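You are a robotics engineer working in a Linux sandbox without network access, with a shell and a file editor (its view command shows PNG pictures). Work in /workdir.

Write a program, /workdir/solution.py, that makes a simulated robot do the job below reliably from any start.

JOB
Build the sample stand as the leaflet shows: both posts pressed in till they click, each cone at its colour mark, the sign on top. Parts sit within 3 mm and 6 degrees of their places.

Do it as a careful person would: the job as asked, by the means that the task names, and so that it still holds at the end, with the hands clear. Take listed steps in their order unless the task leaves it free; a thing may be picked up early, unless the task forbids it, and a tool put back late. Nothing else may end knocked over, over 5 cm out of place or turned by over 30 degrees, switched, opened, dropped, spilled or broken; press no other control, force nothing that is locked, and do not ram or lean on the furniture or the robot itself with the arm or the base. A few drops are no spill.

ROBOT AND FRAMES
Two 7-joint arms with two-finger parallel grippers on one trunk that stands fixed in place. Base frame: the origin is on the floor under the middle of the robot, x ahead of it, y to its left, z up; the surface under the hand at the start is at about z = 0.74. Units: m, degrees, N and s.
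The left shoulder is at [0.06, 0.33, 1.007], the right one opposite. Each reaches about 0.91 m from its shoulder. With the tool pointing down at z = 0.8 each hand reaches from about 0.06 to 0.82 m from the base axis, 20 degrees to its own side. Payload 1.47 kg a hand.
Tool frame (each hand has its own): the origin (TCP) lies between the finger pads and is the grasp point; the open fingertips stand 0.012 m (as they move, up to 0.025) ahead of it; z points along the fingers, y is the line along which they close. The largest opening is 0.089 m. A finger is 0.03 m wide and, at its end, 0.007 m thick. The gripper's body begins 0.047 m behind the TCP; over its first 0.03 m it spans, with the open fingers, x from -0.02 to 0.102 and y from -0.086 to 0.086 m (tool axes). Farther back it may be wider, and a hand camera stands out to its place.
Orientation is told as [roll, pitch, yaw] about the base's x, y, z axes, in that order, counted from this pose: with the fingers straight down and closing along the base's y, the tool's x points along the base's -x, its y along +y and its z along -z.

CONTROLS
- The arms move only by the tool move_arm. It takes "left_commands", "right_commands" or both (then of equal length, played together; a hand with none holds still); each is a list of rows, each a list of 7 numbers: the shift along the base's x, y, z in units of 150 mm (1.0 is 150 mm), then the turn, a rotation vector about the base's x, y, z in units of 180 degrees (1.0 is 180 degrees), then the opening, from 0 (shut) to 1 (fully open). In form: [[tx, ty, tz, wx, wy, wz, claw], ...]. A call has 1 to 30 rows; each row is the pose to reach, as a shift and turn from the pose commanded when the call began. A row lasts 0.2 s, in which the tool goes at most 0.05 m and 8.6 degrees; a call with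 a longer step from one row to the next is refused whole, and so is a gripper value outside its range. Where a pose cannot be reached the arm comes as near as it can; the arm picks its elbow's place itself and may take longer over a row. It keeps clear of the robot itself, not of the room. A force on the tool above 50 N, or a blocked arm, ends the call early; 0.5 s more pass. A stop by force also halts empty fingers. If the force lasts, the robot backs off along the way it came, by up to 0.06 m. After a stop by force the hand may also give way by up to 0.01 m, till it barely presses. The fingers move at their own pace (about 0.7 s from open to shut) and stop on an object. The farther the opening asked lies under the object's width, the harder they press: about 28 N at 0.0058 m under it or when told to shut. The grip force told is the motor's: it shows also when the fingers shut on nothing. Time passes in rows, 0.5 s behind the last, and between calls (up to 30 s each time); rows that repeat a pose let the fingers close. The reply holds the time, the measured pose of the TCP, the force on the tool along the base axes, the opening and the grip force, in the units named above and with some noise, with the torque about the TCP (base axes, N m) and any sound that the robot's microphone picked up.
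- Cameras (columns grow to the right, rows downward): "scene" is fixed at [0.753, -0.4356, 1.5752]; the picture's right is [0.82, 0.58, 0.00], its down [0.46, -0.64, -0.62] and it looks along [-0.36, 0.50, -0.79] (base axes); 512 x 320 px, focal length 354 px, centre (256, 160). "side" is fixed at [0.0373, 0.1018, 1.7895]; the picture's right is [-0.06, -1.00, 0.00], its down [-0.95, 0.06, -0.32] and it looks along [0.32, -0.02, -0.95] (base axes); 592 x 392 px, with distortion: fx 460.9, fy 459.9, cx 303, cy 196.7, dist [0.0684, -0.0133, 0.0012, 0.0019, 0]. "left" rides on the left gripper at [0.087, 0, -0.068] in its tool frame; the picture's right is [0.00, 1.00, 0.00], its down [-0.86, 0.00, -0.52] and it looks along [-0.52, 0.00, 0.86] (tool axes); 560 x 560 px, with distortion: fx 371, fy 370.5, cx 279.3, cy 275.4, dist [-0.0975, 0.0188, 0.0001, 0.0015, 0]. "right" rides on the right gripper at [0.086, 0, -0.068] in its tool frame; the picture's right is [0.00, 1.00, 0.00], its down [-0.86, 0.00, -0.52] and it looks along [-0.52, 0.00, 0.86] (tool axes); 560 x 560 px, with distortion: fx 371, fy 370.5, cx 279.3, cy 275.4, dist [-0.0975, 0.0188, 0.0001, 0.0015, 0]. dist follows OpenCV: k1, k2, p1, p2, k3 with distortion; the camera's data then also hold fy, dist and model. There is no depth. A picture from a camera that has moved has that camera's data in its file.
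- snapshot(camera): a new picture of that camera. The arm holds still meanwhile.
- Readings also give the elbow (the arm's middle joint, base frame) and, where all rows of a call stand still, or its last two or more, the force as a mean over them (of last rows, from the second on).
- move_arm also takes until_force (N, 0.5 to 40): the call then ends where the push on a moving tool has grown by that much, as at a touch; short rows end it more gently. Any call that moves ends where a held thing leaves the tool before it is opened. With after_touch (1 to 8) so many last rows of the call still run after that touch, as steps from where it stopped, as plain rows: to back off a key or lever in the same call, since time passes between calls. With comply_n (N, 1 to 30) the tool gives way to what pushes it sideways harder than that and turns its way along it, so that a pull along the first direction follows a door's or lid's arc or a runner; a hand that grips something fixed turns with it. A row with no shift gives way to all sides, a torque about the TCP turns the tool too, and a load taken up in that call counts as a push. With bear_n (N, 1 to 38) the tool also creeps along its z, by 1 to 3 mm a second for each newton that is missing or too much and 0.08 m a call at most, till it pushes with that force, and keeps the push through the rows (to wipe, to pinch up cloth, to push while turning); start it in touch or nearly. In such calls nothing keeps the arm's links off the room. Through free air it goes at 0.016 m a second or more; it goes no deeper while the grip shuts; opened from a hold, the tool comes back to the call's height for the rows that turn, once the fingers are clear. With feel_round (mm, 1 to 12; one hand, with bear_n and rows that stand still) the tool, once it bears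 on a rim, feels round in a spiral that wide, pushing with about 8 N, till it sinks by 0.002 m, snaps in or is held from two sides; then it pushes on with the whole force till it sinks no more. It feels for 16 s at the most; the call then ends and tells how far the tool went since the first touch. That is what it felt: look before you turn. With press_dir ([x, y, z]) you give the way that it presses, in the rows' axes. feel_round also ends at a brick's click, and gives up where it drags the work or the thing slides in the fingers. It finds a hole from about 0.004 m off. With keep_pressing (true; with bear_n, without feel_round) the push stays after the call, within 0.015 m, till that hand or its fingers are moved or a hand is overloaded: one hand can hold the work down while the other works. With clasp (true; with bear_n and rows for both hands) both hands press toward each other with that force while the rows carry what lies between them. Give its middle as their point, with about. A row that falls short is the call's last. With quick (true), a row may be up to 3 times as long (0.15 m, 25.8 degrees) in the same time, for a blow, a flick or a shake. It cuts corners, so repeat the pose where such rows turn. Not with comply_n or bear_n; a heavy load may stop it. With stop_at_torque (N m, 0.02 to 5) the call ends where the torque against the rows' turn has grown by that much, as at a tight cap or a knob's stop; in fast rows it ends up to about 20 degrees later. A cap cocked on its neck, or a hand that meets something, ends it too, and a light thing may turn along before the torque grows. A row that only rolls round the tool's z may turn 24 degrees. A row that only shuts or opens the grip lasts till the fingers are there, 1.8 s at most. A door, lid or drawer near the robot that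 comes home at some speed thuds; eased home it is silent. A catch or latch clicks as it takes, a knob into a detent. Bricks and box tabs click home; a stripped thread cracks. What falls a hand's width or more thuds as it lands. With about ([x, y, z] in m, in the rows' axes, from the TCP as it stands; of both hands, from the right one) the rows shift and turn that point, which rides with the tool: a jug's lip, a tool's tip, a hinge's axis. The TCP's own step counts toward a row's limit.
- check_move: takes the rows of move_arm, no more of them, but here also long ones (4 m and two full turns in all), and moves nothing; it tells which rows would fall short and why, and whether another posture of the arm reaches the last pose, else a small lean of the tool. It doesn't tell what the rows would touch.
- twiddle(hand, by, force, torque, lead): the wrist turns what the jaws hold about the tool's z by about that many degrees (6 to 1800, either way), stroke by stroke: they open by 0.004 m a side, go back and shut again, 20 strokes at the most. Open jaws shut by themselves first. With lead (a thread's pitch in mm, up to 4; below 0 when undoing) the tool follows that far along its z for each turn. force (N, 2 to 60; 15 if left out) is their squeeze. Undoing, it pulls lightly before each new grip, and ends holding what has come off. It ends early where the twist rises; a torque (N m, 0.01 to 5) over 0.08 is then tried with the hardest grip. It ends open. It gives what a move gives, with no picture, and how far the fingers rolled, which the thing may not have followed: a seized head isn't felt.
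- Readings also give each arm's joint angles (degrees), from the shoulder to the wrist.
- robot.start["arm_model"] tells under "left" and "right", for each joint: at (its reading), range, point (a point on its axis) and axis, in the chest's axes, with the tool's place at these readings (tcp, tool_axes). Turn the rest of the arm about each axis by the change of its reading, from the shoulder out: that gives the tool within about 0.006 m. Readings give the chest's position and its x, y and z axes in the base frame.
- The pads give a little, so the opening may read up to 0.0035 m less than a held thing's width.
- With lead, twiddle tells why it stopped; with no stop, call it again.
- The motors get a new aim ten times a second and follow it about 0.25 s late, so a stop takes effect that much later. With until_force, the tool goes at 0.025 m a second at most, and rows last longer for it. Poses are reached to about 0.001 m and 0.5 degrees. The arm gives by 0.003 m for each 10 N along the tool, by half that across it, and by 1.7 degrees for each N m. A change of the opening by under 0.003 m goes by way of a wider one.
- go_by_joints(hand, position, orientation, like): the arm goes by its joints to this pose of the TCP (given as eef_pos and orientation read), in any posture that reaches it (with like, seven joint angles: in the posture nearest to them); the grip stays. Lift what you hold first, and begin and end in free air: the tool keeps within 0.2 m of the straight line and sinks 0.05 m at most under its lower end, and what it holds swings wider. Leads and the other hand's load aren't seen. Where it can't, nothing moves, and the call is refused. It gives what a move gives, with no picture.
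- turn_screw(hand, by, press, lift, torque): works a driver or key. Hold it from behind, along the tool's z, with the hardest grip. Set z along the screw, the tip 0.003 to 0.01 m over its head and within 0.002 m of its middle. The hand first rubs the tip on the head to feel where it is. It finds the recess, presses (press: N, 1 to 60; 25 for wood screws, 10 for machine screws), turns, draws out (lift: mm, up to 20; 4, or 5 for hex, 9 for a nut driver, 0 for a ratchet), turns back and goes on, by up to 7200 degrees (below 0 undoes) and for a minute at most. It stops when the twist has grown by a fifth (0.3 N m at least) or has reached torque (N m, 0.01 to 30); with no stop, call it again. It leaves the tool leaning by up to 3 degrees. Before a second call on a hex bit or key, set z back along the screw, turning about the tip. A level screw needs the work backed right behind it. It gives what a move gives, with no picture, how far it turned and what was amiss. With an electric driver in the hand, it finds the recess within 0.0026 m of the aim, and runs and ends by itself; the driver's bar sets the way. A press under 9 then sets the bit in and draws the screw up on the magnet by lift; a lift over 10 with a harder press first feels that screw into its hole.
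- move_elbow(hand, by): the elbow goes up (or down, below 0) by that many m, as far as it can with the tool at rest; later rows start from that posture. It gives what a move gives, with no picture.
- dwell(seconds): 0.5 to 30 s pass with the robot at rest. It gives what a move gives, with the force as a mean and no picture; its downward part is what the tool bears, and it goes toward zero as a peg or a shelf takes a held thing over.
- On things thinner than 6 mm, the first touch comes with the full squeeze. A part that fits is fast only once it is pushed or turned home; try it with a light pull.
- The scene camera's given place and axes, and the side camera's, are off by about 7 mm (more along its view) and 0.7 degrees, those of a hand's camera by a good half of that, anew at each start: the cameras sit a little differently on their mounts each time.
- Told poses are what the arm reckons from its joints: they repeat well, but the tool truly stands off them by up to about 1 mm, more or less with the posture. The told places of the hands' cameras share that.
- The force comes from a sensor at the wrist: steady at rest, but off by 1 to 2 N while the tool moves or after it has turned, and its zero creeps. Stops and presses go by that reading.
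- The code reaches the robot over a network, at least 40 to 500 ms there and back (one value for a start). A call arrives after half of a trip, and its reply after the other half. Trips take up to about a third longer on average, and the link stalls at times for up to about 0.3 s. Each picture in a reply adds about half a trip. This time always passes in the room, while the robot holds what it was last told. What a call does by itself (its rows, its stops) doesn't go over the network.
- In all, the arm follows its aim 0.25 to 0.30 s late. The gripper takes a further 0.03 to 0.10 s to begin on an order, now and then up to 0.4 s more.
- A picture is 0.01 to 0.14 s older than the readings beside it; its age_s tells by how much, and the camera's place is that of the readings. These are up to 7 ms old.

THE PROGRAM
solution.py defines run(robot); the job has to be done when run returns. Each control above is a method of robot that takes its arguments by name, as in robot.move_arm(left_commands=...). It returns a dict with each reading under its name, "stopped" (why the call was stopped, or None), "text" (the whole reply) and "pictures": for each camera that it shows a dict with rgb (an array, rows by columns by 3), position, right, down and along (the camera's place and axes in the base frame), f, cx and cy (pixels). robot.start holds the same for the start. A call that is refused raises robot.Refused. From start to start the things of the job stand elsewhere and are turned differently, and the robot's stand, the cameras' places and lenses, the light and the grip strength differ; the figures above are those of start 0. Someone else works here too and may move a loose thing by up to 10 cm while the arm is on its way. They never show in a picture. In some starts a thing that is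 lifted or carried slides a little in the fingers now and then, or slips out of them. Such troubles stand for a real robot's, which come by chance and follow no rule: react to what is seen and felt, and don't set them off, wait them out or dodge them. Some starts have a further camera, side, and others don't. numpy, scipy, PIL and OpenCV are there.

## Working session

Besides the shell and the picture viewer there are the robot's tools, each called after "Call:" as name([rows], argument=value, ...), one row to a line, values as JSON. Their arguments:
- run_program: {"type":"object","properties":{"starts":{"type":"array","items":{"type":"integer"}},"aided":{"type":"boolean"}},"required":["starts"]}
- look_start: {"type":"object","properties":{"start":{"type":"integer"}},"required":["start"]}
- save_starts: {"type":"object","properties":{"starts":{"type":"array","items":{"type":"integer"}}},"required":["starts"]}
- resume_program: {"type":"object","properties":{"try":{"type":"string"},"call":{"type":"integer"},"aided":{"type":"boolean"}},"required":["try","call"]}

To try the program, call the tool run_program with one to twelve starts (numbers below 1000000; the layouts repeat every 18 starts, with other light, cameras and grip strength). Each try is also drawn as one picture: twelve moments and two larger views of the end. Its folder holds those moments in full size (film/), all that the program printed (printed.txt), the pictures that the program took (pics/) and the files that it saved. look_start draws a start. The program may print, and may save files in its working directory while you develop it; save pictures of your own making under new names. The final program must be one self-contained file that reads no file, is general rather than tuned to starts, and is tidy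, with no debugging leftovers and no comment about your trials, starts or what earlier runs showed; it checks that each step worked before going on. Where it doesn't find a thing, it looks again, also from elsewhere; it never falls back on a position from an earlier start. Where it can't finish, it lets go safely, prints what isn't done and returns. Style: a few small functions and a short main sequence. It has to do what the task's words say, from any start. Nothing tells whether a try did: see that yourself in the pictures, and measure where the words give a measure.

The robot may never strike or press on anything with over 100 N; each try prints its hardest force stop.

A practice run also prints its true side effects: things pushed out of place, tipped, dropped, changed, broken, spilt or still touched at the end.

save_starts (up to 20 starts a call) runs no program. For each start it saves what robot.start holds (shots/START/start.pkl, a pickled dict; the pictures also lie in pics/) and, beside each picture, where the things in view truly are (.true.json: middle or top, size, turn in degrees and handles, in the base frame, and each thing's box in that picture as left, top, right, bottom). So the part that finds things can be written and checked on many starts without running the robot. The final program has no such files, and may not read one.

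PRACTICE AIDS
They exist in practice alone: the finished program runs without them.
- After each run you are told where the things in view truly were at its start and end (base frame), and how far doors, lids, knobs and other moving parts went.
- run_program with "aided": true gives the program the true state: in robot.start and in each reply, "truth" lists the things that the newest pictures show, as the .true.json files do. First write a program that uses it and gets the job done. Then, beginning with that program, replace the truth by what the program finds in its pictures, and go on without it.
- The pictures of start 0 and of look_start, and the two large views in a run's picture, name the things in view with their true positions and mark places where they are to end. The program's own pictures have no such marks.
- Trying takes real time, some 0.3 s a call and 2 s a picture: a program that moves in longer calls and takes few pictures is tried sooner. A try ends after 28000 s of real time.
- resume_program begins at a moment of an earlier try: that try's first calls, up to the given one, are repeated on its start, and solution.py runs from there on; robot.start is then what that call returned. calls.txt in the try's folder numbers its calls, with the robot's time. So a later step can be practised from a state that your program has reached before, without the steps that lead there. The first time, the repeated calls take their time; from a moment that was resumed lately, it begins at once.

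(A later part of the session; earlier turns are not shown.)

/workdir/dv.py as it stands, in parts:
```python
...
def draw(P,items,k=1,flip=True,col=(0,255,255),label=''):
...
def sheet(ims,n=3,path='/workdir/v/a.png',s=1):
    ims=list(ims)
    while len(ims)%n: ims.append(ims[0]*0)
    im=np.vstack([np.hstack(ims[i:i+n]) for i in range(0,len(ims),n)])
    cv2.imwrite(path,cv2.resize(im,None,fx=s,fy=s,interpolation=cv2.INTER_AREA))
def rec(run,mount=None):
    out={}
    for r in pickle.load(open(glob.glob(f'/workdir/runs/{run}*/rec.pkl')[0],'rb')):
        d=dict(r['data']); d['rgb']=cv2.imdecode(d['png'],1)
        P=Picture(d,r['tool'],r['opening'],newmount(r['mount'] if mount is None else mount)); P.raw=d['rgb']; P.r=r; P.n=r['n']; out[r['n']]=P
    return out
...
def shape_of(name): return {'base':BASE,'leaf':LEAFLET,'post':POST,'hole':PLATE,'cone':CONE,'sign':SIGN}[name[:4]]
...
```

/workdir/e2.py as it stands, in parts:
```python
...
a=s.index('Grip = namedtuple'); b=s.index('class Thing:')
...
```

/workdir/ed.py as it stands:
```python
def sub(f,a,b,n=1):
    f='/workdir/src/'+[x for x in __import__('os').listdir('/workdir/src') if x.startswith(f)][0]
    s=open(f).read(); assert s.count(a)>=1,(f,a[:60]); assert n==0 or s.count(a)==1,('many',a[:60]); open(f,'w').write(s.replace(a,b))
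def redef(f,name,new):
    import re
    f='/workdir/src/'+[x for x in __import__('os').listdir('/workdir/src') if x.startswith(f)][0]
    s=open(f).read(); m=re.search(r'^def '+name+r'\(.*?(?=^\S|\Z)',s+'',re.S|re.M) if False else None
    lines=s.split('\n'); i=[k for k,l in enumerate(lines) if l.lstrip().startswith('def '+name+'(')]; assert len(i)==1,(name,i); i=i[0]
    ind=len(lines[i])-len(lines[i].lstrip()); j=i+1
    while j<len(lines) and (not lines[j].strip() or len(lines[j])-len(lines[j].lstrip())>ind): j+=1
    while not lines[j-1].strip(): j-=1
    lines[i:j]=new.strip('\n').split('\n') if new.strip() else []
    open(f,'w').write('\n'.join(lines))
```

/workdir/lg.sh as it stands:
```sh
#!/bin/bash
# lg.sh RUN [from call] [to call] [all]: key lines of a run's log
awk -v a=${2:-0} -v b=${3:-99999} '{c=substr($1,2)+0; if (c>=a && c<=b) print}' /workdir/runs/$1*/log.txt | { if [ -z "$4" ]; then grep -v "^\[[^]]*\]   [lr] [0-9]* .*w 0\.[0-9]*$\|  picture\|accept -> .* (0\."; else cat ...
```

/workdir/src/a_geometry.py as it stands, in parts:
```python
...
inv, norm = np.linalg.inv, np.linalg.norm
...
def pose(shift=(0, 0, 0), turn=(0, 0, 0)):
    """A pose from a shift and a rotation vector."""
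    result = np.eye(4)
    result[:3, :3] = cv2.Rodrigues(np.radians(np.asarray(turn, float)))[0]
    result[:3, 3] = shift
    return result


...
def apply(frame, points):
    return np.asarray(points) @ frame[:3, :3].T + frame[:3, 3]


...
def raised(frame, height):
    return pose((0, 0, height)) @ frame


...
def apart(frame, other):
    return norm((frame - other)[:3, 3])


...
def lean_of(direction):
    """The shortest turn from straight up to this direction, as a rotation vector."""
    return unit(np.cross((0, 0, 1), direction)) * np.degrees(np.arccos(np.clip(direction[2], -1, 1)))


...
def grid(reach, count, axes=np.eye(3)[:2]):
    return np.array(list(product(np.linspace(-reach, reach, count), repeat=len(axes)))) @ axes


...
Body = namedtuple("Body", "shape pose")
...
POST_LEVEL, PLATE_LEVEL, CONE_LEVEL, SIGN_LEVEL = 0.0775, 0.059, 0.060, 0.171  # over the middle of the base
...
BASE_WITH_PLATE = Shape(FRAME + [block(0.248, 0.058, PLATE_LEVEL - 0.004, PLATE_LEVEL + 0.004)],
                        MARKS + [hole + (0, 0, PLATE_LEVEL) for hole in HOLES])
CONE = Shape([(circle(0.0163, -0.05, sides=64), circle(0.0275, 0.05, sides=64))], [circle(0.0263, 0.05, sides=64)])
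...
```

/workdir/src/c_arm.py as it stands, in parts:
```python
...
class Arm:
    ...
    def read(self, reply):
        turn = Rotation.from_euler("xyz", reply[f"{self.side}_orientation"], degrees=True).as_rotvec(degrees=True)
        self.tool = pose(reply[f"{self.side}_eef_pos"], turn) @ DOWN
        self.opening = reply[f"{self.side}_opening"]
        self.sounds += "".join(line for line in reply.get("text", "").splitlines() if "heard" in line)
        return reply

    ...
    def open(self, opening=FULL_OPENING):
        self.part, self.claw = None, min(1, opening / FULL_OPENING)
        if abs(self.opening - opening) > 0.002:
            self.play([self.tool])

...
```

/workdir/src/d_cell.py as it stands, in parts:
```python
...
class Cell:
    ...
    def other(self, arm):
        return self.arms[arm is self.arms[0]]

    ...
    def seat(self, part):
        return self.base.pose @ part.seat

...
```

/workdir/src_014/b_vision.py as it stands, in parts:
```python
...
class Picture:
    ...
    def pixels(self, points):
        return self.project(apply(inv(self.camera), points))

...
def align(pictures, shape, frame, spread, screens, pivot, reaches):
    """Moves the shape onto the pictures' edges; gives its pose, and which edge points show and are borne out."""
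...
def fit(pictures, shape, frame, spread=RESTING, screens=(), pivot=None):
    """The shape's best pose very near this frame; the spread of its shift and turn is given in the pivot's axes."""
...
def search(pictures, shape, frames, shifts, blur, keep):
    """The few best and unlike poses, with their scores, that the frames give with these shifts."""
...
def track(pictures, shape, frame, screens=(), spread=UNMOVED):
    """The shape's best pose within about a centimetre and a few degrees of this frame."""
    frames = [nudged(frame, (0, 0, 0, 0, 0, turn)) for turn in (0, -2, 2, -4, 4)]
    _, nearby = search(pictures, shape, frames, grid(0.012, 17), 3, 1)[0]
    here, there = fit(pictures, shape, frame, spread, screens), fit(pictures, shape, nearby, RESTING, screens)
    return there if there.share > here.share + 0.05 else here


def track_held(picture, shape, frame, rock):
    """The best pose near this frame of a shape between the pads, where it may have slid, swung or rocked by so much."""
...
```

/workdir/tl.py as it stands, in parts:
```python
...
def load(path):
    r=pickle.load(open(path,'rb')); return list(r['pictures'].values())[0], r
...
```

```bash
cd /workdir && W=230 ./lg.sh 014_start11 0 999 all| sed -n '/== cone 1/,/== cone [23]/p' | grep -v "track -> \(SIGN\|POST\)\|picture" | tail -42; echo; W=230 ./lg.sh 014_start15 180 215 all | grep -v "track -> \(SIGN\|POST\)\|picture" | tail -36
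```

```text
[194] mount =========== cone 1
[195]   l 19  [0.3196, 0.4702, 1.0797] [0.0, -0.1, 74.8] F [0.3, 0.0, 0.0] w 0.0888
[196]   r 13  [0.3359, -0.1898, 1.0496] [-0.1, 0.0, -31.7] F [0.3, -0.4, 0.1] w 0.0885
[197] track -> CONE (0.4710,-0.3323,0.8035) yaw-5.0 share 0.88 views 1.0
[197] accept -> cone 2 (0.4710,-0.3323,0.8035) yaw-5.0 of 0.88/1.0
[197] track -> CONE (0.5698,-0.2509,0.8022) yaw4.2 share 0.81 views 1.0
[197] accept -> cone 3 (0.5698,-0.2509,0.8022) yaw4.2 of 0.81/1.0
[197] accept -> sign (0.3116,-0.1611,0.7777) yaw89.1 of 0.78/1.0
[197] track -> CONE (0.3865,-0.2207,0.8004) yaw0.7 share 0.85 views 1.0
[197] accept -> cone 1 (0.3865,-0.2207,0.8004) yaw0.7 of 0.85/1.0
[197] is_seated -> False [190.7 -49.  -20.9]
[198] plan_pick -> right grip 0 (0.3865,-0.2207,0.8454) yaw-74.3
[199]   r 10  [0.3862, -0.2206, 0.9058] [0.0, -0.1, -74.3] F [-0.1, 0.1, 0.0] w 0.0885
[200]   r 1  [0.3862, -0.2205, 0.9058] [0.0, -0.1, -74.3] F [-0.1, -0.2, -0.1] w 0.0723
[201] track -> CONE (0.3855,-0.2210,0.8008) yaw0.7 share 0.85 views 1.0
[202]   r 3 uf5 [0.3857, -0.2204, 0.9005] [0.0, -0.1, -74.3] F [0.0, -0.3, 0.0] w 0.0723
[203]   r 16 uf4 [0.3854, -0.2217, 0.8396] [0.2, 0.3, -74.3] F [0.1, 0.4, -0.2] w 0.0723
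[204] track -> CONE (0.3855,-0.2211,0.8014) tilt0.1 yaw0.7 share 0.69 views 1.0
[205]   r 4 uf8 [0.3855, -0.2207, 0.8465] [0.0, -0.1, -74.3] F [-0.1, 0.0, -0.4] w 0.0723
[206]   r 1  [0.3855, -0.2207, 0.8466] [-0.1, -0.1, -74.3] F [0.0, 0.2, 0.0] w 0.0516
[207]   r 4  [0.3859, -0.2206, 0.8869] [0.0, -0.1, -74.3] F [0.1, 0.0, 0.0] w 0.0516
[208] track_held -> CONE (0.3860,-0.2205,0.8422) tilt0.1 yaw0.7 share 0.83 views 0.8 moved(tool) [ 0.1  0.2 -0.3] [-0.1  0.2 -0. ]
[210]   r 16  [0.4351, -0.03, 0.9387] [-0.3, 0.0, -60.0] F [0.2, -0.1, 0.0] w 0.0516
[211] track_held -> CONE (0.4404,-0.0314,0.8943) tilt4.9 yaw15.1 share 0.51 views 0.8 moved(tool) [-3.9  3.9 -0.3] [-4.7 -2.1 -0.1]
[211] track -> BASE_WITH_PLATE (0.4349,-0.0301,0.7638) tilt0.2 yaw-90.3 share 0.81 views 0.7
[211] measure_stand -> (0.4351,-0.0301,0.7630) yaw-90.2
[212]   r 3  [0.4334, -0.0287, 0.9261] [-4.6, 1.5, -60.5] F [0.2, 0.2, -0.1] w 0.0516
[212] insert goal (0.4336,-0.0282,0.8677) tilt5.2 yaw-60.3 off [-0.2 -0.5 58.4] [-0.27 -0.4  -0.16]
[213]   r 16 uf4 [0.4334, -0.0285, 0.8935] [-4.7, 1.5, -60.5] F [-0.1, -0.2, -0.4] w 0.0516
[214]   r 16 uf4 [0.4339, -0.0285, 0.8654] [-4.7, 1.5, -60.5] F [0.4, 0.0, 0.2] w 0.0516 STOP 16 (right hand): the force on the tool change
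[214] insert -> True off [ 0.3 -0.3 -2.3] [-0.32 -0.32 -0.15]
[215]   r 1  [0.4339, -0.0285, 0.8653] [-4.7, 1.5, -60.5] F [0.1, 0.0, 0.0] w 0.0633
[216]   r 4  [0.4377, -0.0277, 0.9153] [-4.7, 1.9, -60.5] F [0.0, 0.0, 0.0] w 0.0633
[217]   r 12  [0.3774, -0.0188, 1.0505] [0.2, -0.3, -11.6] F [0.3, 0.0, -0.1] w 0.0633
[218]   r 1  [0.3774, -0.0187, 1.0505] [0.2, -0.3, -11.1] F [0.3, -0.2, -0.1] w 0.0888
[219] track -> CONE (0.4707,-0.3325,0.8035) yaw-5.0 share 0.79 views 0.7
[219] accept -> cone 2 (0.4707,-0.3325,0.8035) yaw-5.0 of 0.79/0.7
[219] accept -> sign (0.3111,-0.1611,0.7777) yaw89.1 of 0.89/1.0
[219] track -> CONE (0.4374,-0.0275,0.8198) tilt0.3 yaw10.7 share 0.69 views 0.7
[219] accept -> cone 1 (0.4374,-0.0275,0.8198) yaw10.7 of 0.69/0.7
[219] is_seated -> True [-2.5  2.3 -3.2]
[219] mount =========== cone 2

[190]   r 1  [0.4356, -0.0442, 0.8666] [1.9, -2.7, -94.5] F [0.0, -0.1, -0.2] w 0.0519
[191]   r 4  [0.4359, -0.0448, 0.9062] [1.9, -2.7, -94.5] F [0.5, 0.0, -0.4] w 0.0519
[192] track_held -> CONE (0.4367,-0.0471,0.8608) tilt3.1 yaw10.6 share 0.52 views 0.8 moved(tool) [-0.1 -0.5  0.3] [ 0.4 -0.1  0. ]
[194]   r 16  [0.4355, 0.0235, 0.9959] [1.3, 1.0, 170.5] F [0.4, 0.2, -0.7] w 0.0519
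[195]   r 15  [0.4352, 0.0828, 0.9407] [0.4, 0.1, 90.3] F [0.2, -0.4, 0.1] w 0.0519
[196] track_held -> CONE (0.4357,0.0825,0.8948) tilt0.5 yaw-164.7 share 0.55 views 0.8 moved(tool) [ 0.3 -0.3  0.4] [0.2 0.4 0. ]
[196] track -> BASE_WITH_PLATE (0.4355,0.0198,0.7624) yaw-89.9 share 0.85 views 0.2
[196] measure_stand -> (0.4354,0.0199,0.7623) yaw-89.9
[197]   r 3  [0.4343, 0.0818, 0.9267] [0.6, -0.3, 89.8] F [0.0, -0.2, 0.0] w 0.0519
[197] insert goal (0.4350,0.0819,0.8682) tilt0.7 yaw90.1 off [-0.7 -0.1 58.5] [-0.03 -0.02 -0.27]
[198]   r 16 uf4 [0.4342, 0.0825, 0.8946] [0.6, -0.3, 89.8] F [0.3, 0.4, -0.4] w 0.0519
[199]   r 16 uf4 [0.4347, 0.0823, 0.8672] [0.6, -0.4, 89.8] F [0.2, 0.9, 0.8] w 0.0519 STOP 16 (right hand): the force on the tool change
[199] insert -> True off [-0.3  0.4 -1. ] [ 0.07 -0.02 -0.27]
[200]   r 1  [0.4353, 0.0813, 0.8673] [0.6, -0.4, 89.8] F [-0.3, -0.1, -0.2] w 0.0636
[201]   r 4  [0.4349, 0.0807, 0.9173] [0.6, -0.4, 89.8] F [-0.4, -0.3, -0.2] w 0.0636
[202]   r 20  [0.4035, 0.0837, 1.001] [-0.2, 0.0, -128.6] F [-0.3, 0.1, -0.5] w 0.0636
[203]   r 20  [0.3754, 0.0837, 1.0502] [-0.3, 0.0, -2.6] F [-0.2, -0.1, -0.5] w 0.0636
[204]   r 1  [0.3754, 0.0837, 1.0502] [-0.3, 0.0, -2.6] F [0.2, -0.2, -0.6] w 0.0883
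[205] track -> CONE (0.4373,0.0807,0.8216) tilt0.1 yaw-165.2 share 0.82 views 0.7
[205] accept -> cone 2 (0.4373,0.0807,0.8216) yaw-165.2 of 0.82/0.7
[205] is_seated -> True [ 1.2  1.9 -0.7]
[205] mount =========== cone 3
[206]   r 12  [0.517, -0.1364, 1.0503] [0.2, -0.1, -32.1] F [-0.2, -0.2, -0.3] w 0.0883
[207] track -> CONE (0.5680,-0.1693,0.8027) yaw-1.5 share 0.88 views 1.0
[207] accept -> cone 3 (0.5680,-0.1693,0.8027) yaw-1.5 of 0.88/1.0
[207] is_seated -> False [127.4 132.3 -19.6]
[208] plan_pick -> right grip 0 (0.5680,-0.1693,0.8477) yaw-76.5
[209]   r 10  [0.5676, -0.1694, 0.9078] [-0.2, 0.0, -76.7] F [-0.5, -0.4, -0.5] w 0.0883
[210]   r 1  [0.5675, -0.1694, 0.9078] [-0.2, 0.0, -76.7] F [-0.2, -0.3, -0.4] w 0.0728
[211] track -> CONE (0.5676,-0.1689,0.8027) yaw-1.5 share 0.12 views 1.0
[212]   r 4  [0.5683, -0.1692, 0.9574] [-0.2, 0.0, -76.7] F [-0.1, -0.2, -0.1] w 0.0728
[212] take TROUBLE it is no longer where it was
[213]   r 10  [0.5174, -0.1373, 1.05] [0.1, 0.0, -32.4] F [-0.1, 0.0, -0.3] w 0.0724
[214]   r 1  [0.5174, -0.1373, 1.05] [0.0, 0.0, -32.4] F [0.0, -0.3, -0.5] w 0.0883
[215] track -> CONE (0.5675,-0.1687,0.8026) yaw-1.5 share 0.12 views 1.0
[215] accept -> cone 3 False of 0.12/1.0
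```

```bash
cd /workdir && grep -h "^\[\(208\|211\|219\) .*picture" runs/014_start11/log.txt; grep -h "^\[\(189\|192\|196\|205\) .*picture" runs/014_start15/log.txt; cat > t38.py <<'EOF'
from dv import *
import re
def pic(run,call):
    n=int(re.search(rf'^\[{call} .*picture (\d+)',open(glob.glob(f'runs/{run}*/log.txt')[0]).read(),re.M)[1]); return n
if __name__=='__main__':
  ims=[]
  for run,name,calls in (('014_start11','cone 1',(208,211,219)),('014_start15','cone 2',(192,196,205))):
    R=rec(run)
    for c in calls:
        n=pic(run,c); P=R[n]; before=[T for a,T,s in P.r['known'] if a==name][0]; after=[T for a,T,s in R[n+1].r['known'] if a==name][0]
        if P.r['load'] is not None and R[n+1].r['load'] is not None: after=P.tool@R[n+1].r['load']
        im=draw(P,[(CONE,before)],2,flip=False); u=(P.pixels(before[None,:3,3])[0]*2).astype(int).clip(210,1120-210)
        ims.append(im[u[1]-210:u[1]+210,u[0]-210:u[0]+210][::-1,::-1])
  sheet(ims,3)
EOF
python t38.py
```

```text
[208 440s cpu92]   picture 59
[211 445s cpu93]   picture 60
[219 461s cpu93]   picture 61
[192 358s cpu52]   picture 57
[196 366s cpu52]   picture 58
[205 388s cpu53]   picture 59
```

View /workdir/v/a.png

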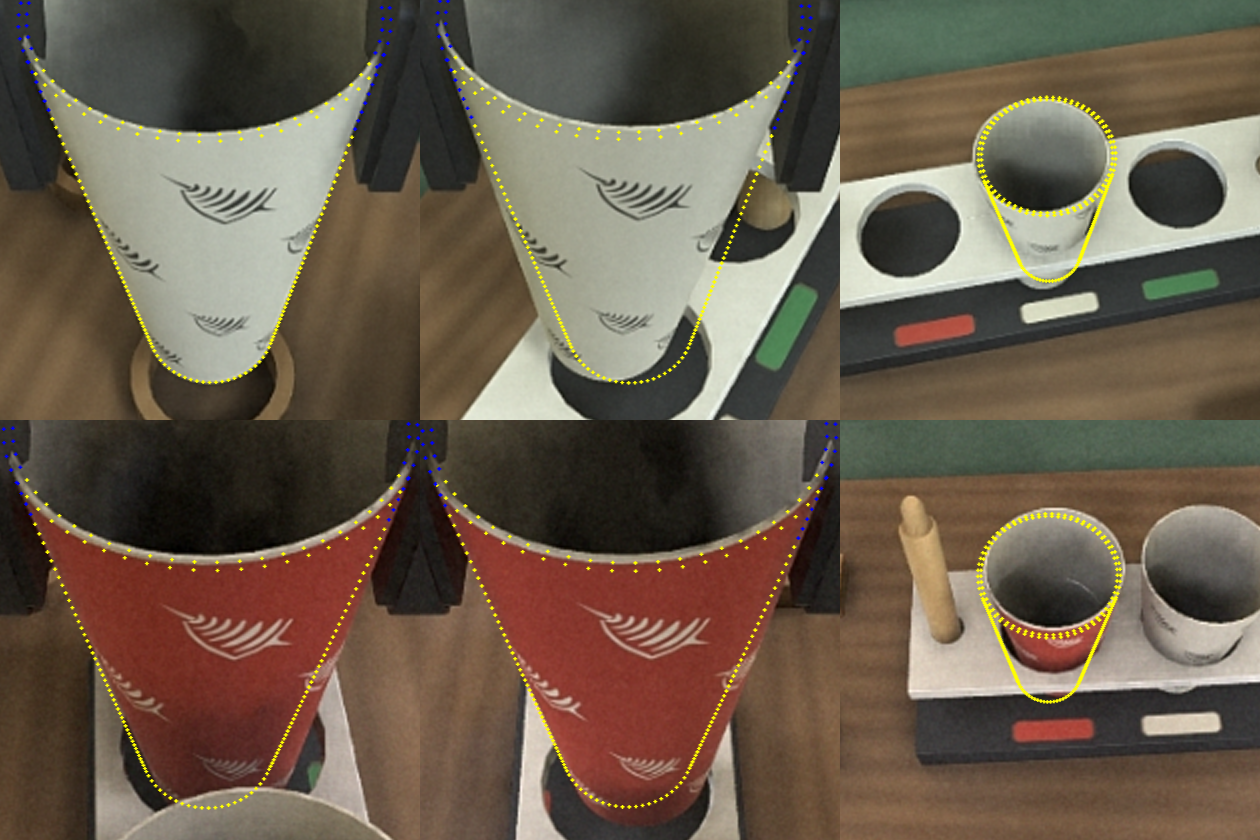

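```bash
cd /workdir && cat > t39.py <<'EOF'
from t38 import *
ims=[]
for run,name,calls in (('014_start11','cone 1',(211,)),('014_start15','cone 2',(192,196))):
    R=rec(run)
    for c in calls:
        n=pic(run,c); P=R[n]; f=P.tool@P.r['load']; tool=P.tool; res=[]
        for tilt in range(-9,10,3):
            for swing in range(-9,10,3):
                s=fit([P],CONE,tool@pose(turn=(tilt,swing,0))@inv(tool)@f,(0.004,0.002,0.004,3,3,3),pivot=tool)
                res.append((s.share,tilt,swing,s.pose))
        res.sort(key=lambda r:-r[0])
        for sh,t,w,T in res[:4]: print(run,c,round(sh,2),t,w,((inv(tool)@T)[:3,3]*1e3).round(1),((inv(tool)@T)[:3,2]*57.3).round(1)[:2])
        s=track_held(P,CONE,f,5); T=s.pose; print('  now',round(s.share,2),((inv(tool)@T)[:3,3]*1e3).round(1),((inv(tool)@T)[:3,2]*57.3).round(1)[:2], 'before',((inv(tool)@f)[:3,3]*1e3).round(1),((inv(tool)@f)[:3,2]*57.3).round(1)[:2])
        im=draw(P,[(CONE,res[0][3])],2,flip=False); u=(P.pixels(f[None,:3,3])[0]*2).astype(int).clip(210,1120-210)
        ims.append(im[u[1]-210:u[1]+210,u[0]-210:u[0]+210][::-1,::-1])
sheet(ims,3)
EOF
python t39.py; grep -h "track_held -> CONE" runs/01[34]*/log.txt | awk '{for(i=1;i<=NF;i++) if($i=="share") print $(i+1)}' | sort | uniq -c | tr '\n' ';'
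```

```text
014_start11 211 0.85 -6 0 [ 0.6  2.9 42.8] [-0.1 -3.1]
014_start11 211 0.85 -6 -3 [ 0.6  2.9 42.8] [-0.1 -3.2]
014_start11 211 0.8 -3 3 [ 0.1  2.9 43.8] [-0.4 -3.2]
014_start11 211 0.79 -3 -3 [ 0.7  2.9 42.7] [ 0.5 -2.8]
  now 0.51 [-3.8  4.1 44.4] [ 1.9 -4.8] before [ 0.1  0.2 44.7] [-0.2 -0.1]
014_start15 192 0.82 3 3 [ 3.2 -1.8 44.1] [-2.7  2. ]
014_start15 192 0.62 3 0 [ 1.4 -2.5 45.2] [-1.   3.1]
014_start15 192 0.55 0 0 [ 0.1 -0.7 46.1] [-1.  1.]
014_start15 192 0.54 3 6 [ 3.4 -2.  44.7] [-4.2  2.6]
  now 0.52 [-0.1 -0.5 45.5] [0.1 0.4] before [ 0.   0.  45.2] [-0.  0.]
014_start15 196 0.83 3 3 [ 2.8 -1.9 45.1] [-2.9  2.1]
014_start15 196 0.82 0 3 [ 2.8 -1.9 45.1] [-2.9  2. ]
014_start15 196 0.6 3 0 [ 1.4 -2.5 45.1] [-0.9  3. ]
014_start15 196 0.55 0 0 [ 0.5 -0.9 45.8] [-0.5  0.9]
  now 0.55 [ 0.3 -0.8 45.9] [-0.3  0.6] before [-0.1 -0.5 45.5] [0.1 0.4]
      1 0.51;      1 0.52;      1 0.55;      1 0.62;      2 0.67;      1 0.69;      1 0.74;      1 0.75;      2 0.77;      1 0.78;      4 0.79;      6 0.80;      3 0.81;      4 0.82;      4 0.83;      6 0.84;      7 0.85;      7 0.86;      3 0.87;      4 0.88;      4 0.89;      2 0.90;      1 0.92;
```

View /workdir/v/a.png

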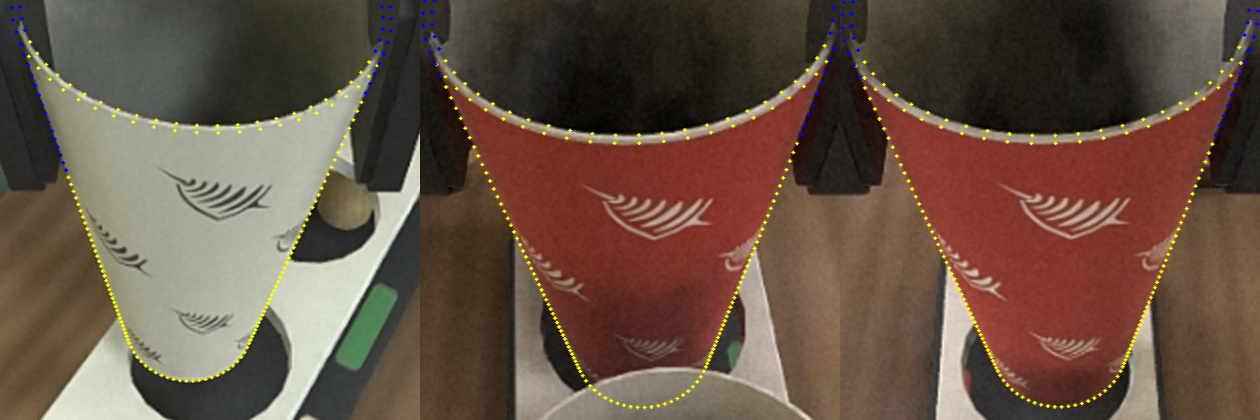

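```bash
cd /workdir && nproc && for r in runs/01[234]_*; do echo -n "$r: "; awk '/mount ====/{n=$6 $7} /is_seated -> True/{s=$0; sub(/.*True/,"",s); gsub(/ +/," ",s); printf "%s%s ", substr(n,1,1), s}' $r/log.txt; echo; done; cat > t40.py <<'EOF'
from dv import *
from multiprocessing import Pool
import re
def items(run):
    R=rec(run); log=open(glob.glob(f'runs/{run}*/log.txt')[0]).read(); out=[]
    for n,name in re.findall(r'picture (\d+)\n.*track_held -> (\w+)',log):
        P=R[int(n)]; sh=globals()[name]; f=P.tool@P.r['load']; tool=P.tool
        best=track_held(P,sh,f,5 if sh is CONE else 0)
        if sh is CONE:
            for tilt in range(-6,7,3):
                for swing in range(-6,7,3):
                    s=fit([P],CONE,tool@pose(turn=(tilt,swing,0))@inv(tool)@f,(0.004,0.002,0.004,3,3,3),pivot=tool)
                    if s.share>best.share+0.04: best=s
        out.append((run,int(n),name,best.pose,best.share,f))
    return out
if __name__=='__main__':
    runs=[os.path.basename(r) for r in sorted(glob.glob('runs/01[34]_*'))]
    A=sum(Pool().map(items,runs),[]); pickle.dump(A,open('held.pkl','wb'))
    for name in ('POST','PLATE','CONE','SIGN'): print(name,np.sort([round(a[4],2) for a in A if a[2]==name])[:12],sum(a[2]==name for a in A))
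EOF
OMP_NUM_THREADS=1 python t40.py
```

```text
2
runs/012_start1: p [-0. -0.8 0.7] p [-0.1 -0.5 1. ] h [ 0.1 -0.5 0.7] c [ 0.3 0.3 -0.8] c [ 0.9 0.6 -1.7] c [ 0.3 0.8 -1.8] s [-0.7 0.5 -1.6] 
runs/012_start14: p [ 0.1 -0.1 0.8] p [0. 0. 1.] h [ 0.2 -0. 0.5] c [ 0.1 0.6 -0.1] c [-0.5 0.5 0.3] c [-0.5 1.9 -0.4] 
runs/012_start16: p [-0.1 -0.4 0.9] p [-0.1 -0.3 0.9] h [-0.1 -0.2 0.7] c [-1.7 0.3 -1.6] c [ 0.2 0.8 -1.3] c [-0.3 3.8 -1.4] s [-2. -0.7 0. ] 
runs/012_start17: p [-0.1 -0.3 0.9] p [ 0. -0.6 1.4] h [-0.7 -0.1 -1. ] c [ 0.4 0.7 -1.4] c [-0.8 -1.5 1.5] c [-0.5 -0.4 1.5] s [-0.1 -2.2 0.8] 
runs/012_start5: p [ 0.2 -0.1 0.9] p [-0.1 -0.2 0.8] h [1. 1.2 0.1] c [-0.4 0.7 -1.8] c [ 0. 0.4 -0.2] c [-1.3 0. -1.6] s [-1.3 1. -0.9] 
runs/012_start9: p [-0.3 -0.8 2.7] p [-0.4 0.5 1. ] h [ 0.9 -0.9 1.5] c [ 0.1 1.4 -0.4] c [-0.7 1.1 -0.4] c [-0.4 1.7 -0.4] s [-0.9 0.7 -0.5] 
runs/013_start10: p [-0. -0.3 1.8] p [-0.1 -0.5 1.2] h [0.4 0.4 0.2] c [-1. 1.9 -1.7] c [ 1.3 0.6 -1.1] c [ 1.1 1.1 -0.6] 
runs/013_start14: p [ 0.4 -0.5 1.2] p [ 0.4 -0.8 1.9] h [0.5 0.3 0.1] c [ 0.8 0.3 -0.6] c [-0.5 0.3 -0.4] c [-0.7 1. -0.7] s [-0.8 0.7 -0.6] 
runs/013_start16: p [ 0.1 -0.3 1. ] p [-0. -0.3 0.7] h [0.4 0.7 0.5] c [ 0.1 -0.1 -0.9] c [ 1.1 0.8 -0.6] c [-0.1 1.3 -0.5] s [-0.5 0.6 -1.1] 
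runs/013_start6: p [-0.1 -0.1 0.6] p [-0.4 -0. 1.1] h [0.6 0.5 1.9] c [0.1 1.2 0.3] c [ 1.1 0.4 -0.7] c [ 0.1 0.5 -0.2] s [-0.3 1. -0.8] 
runs/013_start7: p [ 0.3 -0.3 0.6] p [ 0.1 -0.3 0.6] h [1. 0.6 0.5] c [-0.9 -0.7 -1.5] c [ 0.8 0.5 -1.3] c [-1.2 0.4 -1.8] s [-0.5 0.8 -1.4] 
runs/013_start8: p [ 0.5 -0.8 1.9] p [-0. -0.5 1.2] h [ 0.7 -0.3 0.7] c [ 0.5 2.5 -0.5] c [ 0.4 -0.5 0.4] c [-1.8 0.8 0.7] s [-0.4 0.6 -0.4] 
runs/014_start11: p [-0.3 -0.1 1.8] p [-0.4 0.1 2. ] h [0.7 0.9 0.5] c [-2.5 2.3 -3.2] c [ 0.1 0.2 -0.4] c [-0.4 1.2 -0.2] s [-0.1 1.4 -1.3] 
runs/014_start12: p [0.1 1. 0.7] p [-0.2 0.2 1. ] h [ 0. -0.4 1.8] c [0.7 1.1 0.9] c [1.6 0.8 0.3] c [-0.5 1.3 0.9] 
runs/014_start13: p [-0.2 -0.8 0.9] 
runs/014_start15: p [ 0.5 -0.5 1. ] p [ 0.4 -0.3 1.1] h [1.1 0.3 0.1] c [ 0.7 1.3 -0.4] c [ 1.2 1.9 -0.7] c [ 0.1 0.4 -0.2] s [-0.2 0.6 -0.6] 
POST [0.57 0.62 0.67 0.74 0.74 0.75 0.76 0.76 0.77 0.77 0.77 0.78] 51
PLATE [0.8  0.8  0.81 0.82 0.82 0.83 0.83 0.84 0.84 0.85 0.85 0.85] 36
CONE [0.67 0.69 0.74 0.75 0.77 0.77 0.78 0.79 0.79 0.79 0.8  0.8 ] 67
SIGN [0.67 0.67 0.72 0.74 0.77 0.77 0.77 0.79 0.8  0.81 0.81 0.82] 27
```

```bash
cd /workdir && ls runs/014_start11 runs/014_start11/film | head -40; cat > t41.py <<'EOF'
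from dv import *
import dv
from multiprocessing import Pool
A=pickle.load(open('held.pkl','rb'))
def job(run):
    R=rec(run); out=[]; rng=np.random.default_rng(1)
    for r,n,name,T,share,f in A:
        if r!=run or name not in sys.argv[1].split(','): continue
        P=R[n]; sh=globals()[name]; tool=P.tool
        for k in range(3):
            if k==0: f0=f
            else:
                rock=rng.uniform(-6,6) if name=='CONE' else 0
                f0=tool@pose(rng.uniform(-1,1,3)*(0.003,0,0.003)*(1 if k==1 else 3),(rock,rng.uniform(-6,6)*(1 if k==1 else 2),0))@inv(tool)@T
            t0=time.time(); s=track_held(P,sh,f0,5 if sh is CONE else 0)
            ends=np.eye(3)[sh.long_axis]*np.ptp(sh.points,axis=0).max()/2*np.array([[1],[-1]])
            out.append((name,k,norm(apply(s.pose,ends)-apply(T,ends),axis=1).max()*1e3,s.share,share,time.time()-t0,run,n))
    return out
if __name__=='__main__':
    O=sum(Pool(2).map(job,sorted({a[0] for a in A})),[])
    for name in sys.argv[1].split(','):
        for k in range(3):
            e=np.array([o[2:6] for o in O if o[0]==name and o[1]==k]); bad=e[e[:,0]>2.5]
            print(name,k,len(e),'median %.1f'%np.median(e[:,0]),'>1.5:',(e[:,0]>1.5).sum(),'>2.5:',len(bad),'t %.2f'%e[:,3].mean(),[f'{a:.0f}mm {b:.2f}/{c:.2f}' for a,b,c,_ in bad][:8])
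EOF
OMP_NUM_THREADS=1 python t41.py CONE,POST,PLATE,SIGN
```

```text
runs/014_start11:
calls.txt
film
film.png
log.txt
pics
printed.txt
rec.pkl
solution.py
text.txt

runs/014_start11/film:
00_0s.png
01_30s.png
02_57s.png
03_97s.png
04_127s.png
05_187s.png
06_222s.png
07_292s.png
08_369s.png
09_460s.png
10_539s.png
11_641s.png
CONE 0 67 median 0.0 >1.5: 6 >2.5: 6 t 0.24 ['7mm 0.51/0.85', '8mm 0.67/0.90', '7mm 0.62/0.91', '7mm 0.63/0.89', '6mm 0.52/0.82', '5mm 0.55/0.82']
CONE 1 67 median 0.9 >1.5: 15 >2.5: 13 t 0.19 ['8mm 0.54/0.84', '4mm 0.52/0.87', '4mm 0.48/0.80', '9mm 0.42/0.80', '8mm 0.47/0.80', '3mm 0.63/0.84', '7mm 0.50/0.85', '3mm 0.54/0.88']
CONE 2 67 median 0.9 >1.5: 14 >2.5: 12 t 0.19 ['8mm 0.55/0.84', '4mm 0.51/0.87', '9mm 0.50/0.80', '9mm 0.47/0.80', '7mm 0.54/0.88', '7mm 0.52/0.85', '11mm 0.56/0.84', '6mm 0.42/0.67']
POST 0 51 median 0.0 >1.5: 0 >2.5: 0 t 0.20 []
POST 1 51 median 0.5 >1.5: 8 >2.5: 2 t 0.14 ['3mm 0.68/0.75', '4mm 0.68/0.84']
POST 2 51 median 0.6 >1.5: 12 >2.5: 8 t 0.14 ['3mm 0.60/0.62', '5mm 0.71/0.80', '4mm 0.62/0.57', '5mm 0.61/0.79', '5mm 0.68/0.80', '4mm 0.69/0.77', '4mm 0.78/0.88', '3mm 0.79/0.84']
PLATE 0 36 median 0.0 >1.5: 0 >2.5: 0 t 0.22 []
PLATE 1 36 median 0.1 >1.5: 1 >2.5: 1 t 0.16 ['4mm 0.65/0.80']
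PLATE 2 36 median 0.0 >1.5: 0 >2.5: 0 t 0.16 []
SIGN 0 27 median 0.0 >1.5: 0 >2.5: 0 t 0.20 []
SIGN 1 27 median 2.2 >1.5: 20 >2.5: 11 t 0.14 ['6mm 0.76/0.77', '3mm 0.87/0.81', '3mm 0.79/0.83', '11mm 0.74/0.81', '4mm 0.76/0.85', '5mm 0.76/0.87', '4mm 0.81/0.80', '11mm 0.83/0.85']
SIGN 2 27 median 2.7 >1.5: 20 >2.5: 15 t 0.14 ['3mm 0.83/0.74', '4mm 0.68/0.67', '3mm 0.74/0.72', '9mm 0.64/0.77', '7mm 0.79/0.82', '5mm 0.88/0.81', '3mm 0.82/0.86', '16mm 0.72/0.84']
```

```bash
cd /workdir && cat > e3.py <<'EOF'
from ed import *
redef('b','track_held','''
def track_held(picture, shape, frame, rock):
    """The best pose near this frame of a shape between the pads, where it may have slid, swung or rocked by so much."""
    tool, sideways, twist = picture.tool, 0.0005 + rock * 0.0003, 0.4 + rock / 2
    spread = (0.004, sideways, 0.004, twist, 3, twist)
    swung = [tool @ pose(turn=(tilt, swing, 0)) @ inv(tool) @ frame
             for tilt in np.arange(-rock, rock + 1, 2.5) for swing in range(-30, 31, 2)]
    slid = search([picture], shape, swung, grid(0.021, 15, tool[:3, ::2].T[:2]), 8, 5)
    here = fit([picture], shape, frame, (0.0015, sideways, 0.001, 0.5, 1, 0.5), pivot=tool)
    others = []
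    for start in [frame] + [start for _, start in slid]:
        for reaches in ((24, 16, 12, 8), (12, 8)):
            start = align([picture], shape, start, spread, (), tool, reaches)[0]
        others.append(fit([picture], shape, start, spread, pivot=tool))
    return max(here, *others, key=lambda other: other.share - 5 * apart(other.pose, frame) - 0.05 * (other is not here))
''')
EOF
python e3.py; python - <<'EOF'
s=open('/workdir/t41.py').read()
s=s.replace("norm(apply(s.pose,ends)-apply(T,ends),axis=1).max()*1e3","norm(((apply(s.pose,ends)-apply(T,ends))@T[:3,:3])*(1,1,0.2),axis=1).max()*1e3")
open('/workdir/t41.py','w').write(s)
EOF
OMP_NUM_THREADS=1 python t41.py CONE,POST,PLATE,SIGN
```

```text
CONE 0 67 median 0.0 >1.5: 0 >2.5: 0 t 0.41 []
CONE 1 67 median 0.1 >1.5: 0 >2.5: 0 t 0.35 []
CONE 2 67 median 0.1 >1.5: 0 >2.5: 0 t 0.35 []
POST 0 51 median 0.0 >1.5: 1 >2.5: 1 t 0.31 ['3mm 0.62/0.62']
POST 1 51 median 0.3 >1.5: 7 >2.5: 2 t 0.26 ['4mm 0.61/0.57', '5mm 0.74/0.85']
POST 2 51 median 0.3 >1.5: 4 >2.5: 1 t 0.26 ['4mm 0.63/0.62']
PLATE 0 36 median 0.0 >1.5: 0 >2.5: 0 t 0.42 []
PLATE 1 36 median 0.0 >1.5: 0 >2.5: 0 t 0.36 []
PLATE 2 36 median 0.0 >1.5: 0 >2.5: 0 t 0.35 []
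SIGN 0 27 median 0.0 >1.5: 0 >2.5: 0 t 0.31 []
SIGN 1 27 median 0.6 >1.5: 3 >2.5: 1 t 0.26 ['4mm 0.65/0.85']
SIGN 2 27 median 0.8 >1.5: 2 >2.5: 0 t 0.25 []
```

```bash
cd /workdir && cat > t42.py <<'EOF'
from dv import *
import re
from multiprocessing import Pool
def job(run):
    R=rec(run); n=None; out=[]
    for l in open(f'runs/{run}/log.txt'):
        if m:=re.search(r'picture (\d+)',l): n=int(m[1])
        if m:=re.search(r'=== (.*)',l): name=m[1]
        if 'is_seated -> True' in l and name.startswith('cone'):
            P=R[n]; K={a:T for a,T,s in P.r['known']}; x=(0,-0.062,0.062)[int(name[-1])-1]
            loose=[Body(shape_of(a),T) for a,T in K.items() if a[:4] in('cone','sign','leaf')]; others=[Body(shape_of(a),T) for a,T in K.items() if a!=name]
            st=track([P],BASE_WITH_PLATE,K['base'],loose); seat=st.pose@pose((x,0,CONE_LEVEL))
            start=seat
            for reaches in ((10,8),): start=align([P],CONE,start,(0.001,0.001,0.0002,3,3,0.01),others,pose(seat[:3,3]),reaches)[0]
            s=fit([P],CONE,start,(0.001,0.001,0.0002,3,3,0.01),others); e=inv(seat)@s.pose
            out.append(f"{run} {name} stand {st.share:.2f}/{st.views:.1f} cone {s.share:.2f} mid {((s.pose-seat)[:3,3]*1e3).round(1)} rim {(apply(s.pose-seat,(0,0,0.05))*1e3).round(1)[:2]} tilt {norm(lean_of(e[:3,2])):.1f}")
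    return out
if __name__=='__main__':
    print('\n'.join(sum(Pool(2).map(job,[os.path.basename(r) for r in sorted(glob.glob('runs/01[34]_*'))]),[])))
EOF
OMP_NUM_THREADS=1 python t42.py
```

```text
013_start10 cone 1 stand 0.80/0.9 cone 0.65 mid [-0.   0.9 -0.1] rim [0.6 0.9] tilt 0.6
013_start10 cone 2 stand 0.81/0.9 cone 0.77 mid [-0.  -0.2 -0. ] rim [ 1.1 -1.3] tilt 1.9
013_start10 cone 3 stand 0.80/0.8 cone 0.81 mid [-0.4 -0.2 -0. ] rim [ 1.6 -1. ] tilt 2.5
013_start14 cone 2 stand 0.82/0.9 cone 0.76 mid [-0.2 -0.4 -0. ] rim [ 0.9 -1.2] tilt 1.6
013_start14 cone 1 stand 0.77/0.9 cone 0.72 mid [ 0.1  0.1 -0. ] rim [0.9 0.4] tilt 1.0
013_start14 cone 3 stand 0.77/0.8 cone 0.80 mid [-0.7 -0.3 -0. ] rim [1.3 0.1] tilt 2.3
013_start16 cone 3 stand 0.79/0.9 cone 0.74 mid [-0.9  0.1 -0.1] rim [0.6 0. ] tilt 1.7
013_start16 cone 1 stand 0.77/0.9 cone 0.69 mid [ 0.3  0.3 -0. ] rim [ 1.2 -1.7] tilt 2.5
013_start16 cone 2 stand 0.76/0.8 cone 0.78 mid [0.4 0.  0. ] rim [ 2.4 -0.4] tilt 2.3
013_start6 cone 1 stand 0.81/0.9 cone 0.64 mid [1.6 0.4 0. ] rim [2.5 0.4] tilt 1.0
013_start6 cone 2 stand 0.79/0.9 cone 0.70 mid [ 0.2  0.2 -0. ] rim [ 1.2 -0.3] tilt 1.4
013_start6 cone 3 stand 0.76/0.8 cone 0.77 mid [-0.   0.3 -0. ] rim [1.4 0.5] tilt 1.7
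013_start7 cone 1 stand 0.85/0.9 cone 0.69 mid [-0.7  0.6 -0.1] rim [-0.1  1.1] tilt 0.8
013_start7 cone 2 stand 0.84/0.9 cone 0.86 mid [-0.2 -0.4 -0. ] rim [ 1.3 -1.3] tilt 2.0
013_start7 cone 3 stand 0.82/0.8 cone 0.84 mid [-0.3  0.9 -0. ] rim [1.2 1.6] tilt 1.9
013_start8 cone 1 stand 0.80/0.9 cone 0.67 mid [ 0.8 -0.   0. ] rim [ 1.7 -0.8] tilt 1.4
013_start8 cone 2 stand 0.83/0.9 cone 0.69 mid [-0.3  0.  -0. ] rim [ 0.8 -0.3] tilt 1.3
013_start8 cone 3 stand 0.80/0.8 cone 0.74 mid [-0.2  0.9 -0. ] rim [1.5 1.8] tilt 2.2
014_start11 cone 1 stand 0.83/0.9 cone 0.54 mid [-0.6  0.6 -0.1] rim [-0.   2.1] tilt 1.8
014_start11 cone 2 stand 0.86/0.9 cone 0.80 mid [-0.2  0.4 -0. ] rim [1.  0.3] tilt 1.4
014_start11 cone 3 stand 0.87/0.8 cone 0.79 mid [ 0.   0.7 -0. ] rim [1.5 1.6] tilt 2.0
014_start12 cone 1 stand 0.77/0.9 cone 0.65 mid [ 0.6 -0.   0. ] rim [ 1.4 -0.6] tilt 1.2
014_start12 cone 2 stand 0.78/0.9 cone 0.57 mid [ 0.7 -1.1 -0. ] rim [ 1.  -1.5] tilt 0.7
014_start12 cone 3 stand 0.81/0.8 cone 0.74 mid [1.4 0.  0. ] rim [2.6 0.7] tilt 1.6
014_start15 cone 1 stand 0.83/0.9 cone 0.68 mid [ 1.3  0.2 -0. ] rim [ 2.3 -0.2] tilt 1.2
014_start15 cone 2 stand 0.82/0.9 cone 0.78 mid [ 1.1 -1.   0. ] rim [ 3.  -1.7] tilt 2.4
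014_start15 cone 3 stand 0.81/0.8 cone 0.76 mid [-0.1 -0.3 -0. ] rim [ 1.2 -0.5] tilt 1.5
```

```bash
cd /workdir && python - <<'EOF'
s=open('t42.py').read()
a=s.index("            start=seat"); b=s.index("            out.append")
s=s[:a]+"""            sp=(0.003,0.003,0.0007,TILT,TILT,0.01)
            s=max((fit([P],CONE,pose(sh)@seat,sp,others) for sh in grid(0.003,3)),key=lambda s:s.share); s=fit([P],CONE,raised(s.pose,(seat-s.pose)[2,3]),sp,others); e=inv(seat)@s.pose
"""+s[b:]
s=s.replace("def job","TILT=float(sys.argv[1])\ndef job")
open('t42.py','w').write(s)
EOF
OMP_NUM_THREADS=1 python t42.py 0.3 > /tmp/a; OMP_NUM_THREADS=1 python t42.py 2 | cut -d' ' -f6- > /tmp/b; paste <(sed 's/ rim.*//' /tmp/a) /tmp/b
```

```text
013_start10 cone 1 stand 0.80/0.9 cone 0.69 mid [ 0.3  1.  -0.1]	cone 0.65 mid [-0.1  1.1 -0. ] rim [0.5 1.1] tilt 0.7
013_start10 cone 2 stand 0.81/0.9 cone 0.80 mid [ 0.1 -1.2 -0.1]	cone 0.80 mid [ 0.5 -1.5 -0. ] rim [ 0.3 -1.2] tilt 0.5
013_start10 cone 3 stand 0.80/0.8 cone 0.84 mid [ 1.  -0.8 -0. ]	cone 0.86 mid [ 0.9 -1.1 -0. ] rim [ 1.  -0.7] tilt 0.5
013_start14 cone 2 stand 0.82/0.9 cone 0.78 mid [-0.3 -1.  -0.1]	cone 0.78 mid [-0.9 -1.1 -0.1] rim [-0.3 -1. ] tilt 0.7
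013_start14 cone 1 stand 0.77/0.9 cone 0.75 mid [0.5 0.2 0. ]	cone 0.71 mid [ 0.3 -0.  -0. ] rim [0.8 0.4] tilt 0.8
013_start14 cone 3 stand 0.77/0.8 cone 0.77 mid [ 0.7 -0.2  0. ]	cone 0.77 mid [-0.2  0.2 -0. ] rim [0.6 0. ] tilt 0.9
013_start16 cone 3 stand 0.79/0.9 cone 0.74 mid [-0.2 -0.   0.1]	cone 0.76 mid [-1.2  0.2 -0. ] rim [-0.3  0. ] tilt 1.0
013_start16 cone 1 stand 0.77/0.9 cone 0.60 mid [ 0.3 -1.3  0. ]	cone 0.65 mid [ 0.2 -1.3 -0. ] rim [ 1.1 -1.8] tilt 1.2
013_start16 cone 2 stand 0.76/0.8 cone 0.75 mid [ 1.7 -0.   0. ]	cone 0.76 mid [1.8 0.1 0. ] rim [ 1.7 -0.1] tilt 0.3
013_start6 cone 1 stand 0.81/0.9 cone 0.62 mid [ 2.4  0.4 -0. ]	cone 0.62 mid [1.7 0.3 0. ] rim [2.5 0.4] tilt 1.0
013_start6 cone 2 stand 0.79/0.9 cone 0.75 mid [ 0.1 -0.4 -0. ]	cone 0.67 mid [-0.9 -0.  -0. ] rim [ 0.  -0.4] tilt 1.1
013_start6 cone 3 stand 0.76/0.8 cone 0.73 mid [0.6 0.4 0. ]	cone 0.78 mid [-0.5  0.7 -0.1] rim [0.2 0.4] tilt 0.9
013_start7 cone 1 stand 0.85/0.9 cone 0.70 mid [-0.7  0.7  0. ]	cone 0.67 mid [-0.8  0.7 -0. ] rim [-0.1  1. ] tilt 0.8
013_start7 cone 2 stand 0.84/0.9 cone 0.85 mid [ 0.5 -1.  -0.1]	cone 0.83 mid [ 0.6 -1.  -0. ] rim [ 0.5 -1.1] tilt 0.1
013_start7 cone 3 stand 0.82/0.8 cone 0.85 mid [ 0.2  1.2 -0. ]	cone 0.86 mid [-0.2  1.1  0. ] rim [0.9 1.4] tilt 1.4
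013_start8 cone 1 stand 0.80/0.9 cone 0.64 mid [ 1.8 -0.4 -0. ]	cone 0.61 mid [-0.3 -1.1 -0. ] rim [ 0.9 -0.6] tilt 1.6
013_start8 cone 2 stand 0.83/0.9 cone 0.77 mid [-0.4 -0.3 -0.1]	cone 0.71 mid [-1.1 -0.1 -0. ] rim [-0.4 -0.4] tilt 0.9
013_start8 cone 3 stand 0.80/0.8 cone 0.80 mid [ 0.7  1.5 -0. ]	cone 0.80 mid [0.8 1.5 0. ] rim [0.7 1.4] tilt 0.2
014_start11 cone 1 stand 0.83/0.9 cone 0.58 mid [-0.1  2.  -0. ]	cone 0.59 mid [-0.8  0.6 -0. ] rim [-0.1  2. ] tilt 1.8
014_start11 cone 2 stand 0.86/0.9 cone 0.83 mid [-0.1  0.3 -0.1]	cone 0.76 mid [-0.9  0.1 -0. ] rim [-0.1  0.4] tilt 1.0
014_start11 cone 3 stand 0.87/0.8 cone 0.81 mid [ 0.6  1.4 -0.1]	cone 0.83 mid [ 0.3  1.5 -0.1] rim [0.5 1.4] tilt 0.2
014_start12 cone 1 stand 0.77/0.9 cone 0.56 mid [ 1.5 -0.4 -0. ]	cone 0.57 mid [ 0.8 -0.3  0. ] rim [ 1.4 -0.4] tilt 0.7
014_start12 cone 2 stand 0.78/0.9 cone 0.64 mid [ 1.  -1.6 -0. ]	cone 0.68 mid [ 1.3 -2.2 -0. ] rim [ 2.1 -1.2] tilt 1.5
014_start12 cone 3 stand 0.81/0.8 cone 0.70 mid [1.7 0.2 0. ]	cone 0.73 mid [ 1.9 -0.1 -0. ] rim [2.6 0.9] tilt 1.3
014_start15 cone 1 stand 0.83/0.9 cone 0.69 mid [ 2.1  0.3 -0.1]	cone 0.69 mid [ 1.5  0.2 -0. ] rim [2.2 0.2] tilt 0.8
014_start15 cone 2 stand 0.82/0.9 cone 0.80 mid [ 2.3 -1.5 -0. ]	cone 0.81 mid [ 3.  -2.7 -0. ] rim [ 3.6 -2. ] tilt 1.1
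014_start15 cone 3 stand 0.81/0.8 cone 0.81 mid [ 0.3 -0.3 -0.1]	cone 0.79 mid [-0.7 -0.3 -0.1] rim [ 0.2 -0.3] tilt 1.0
```

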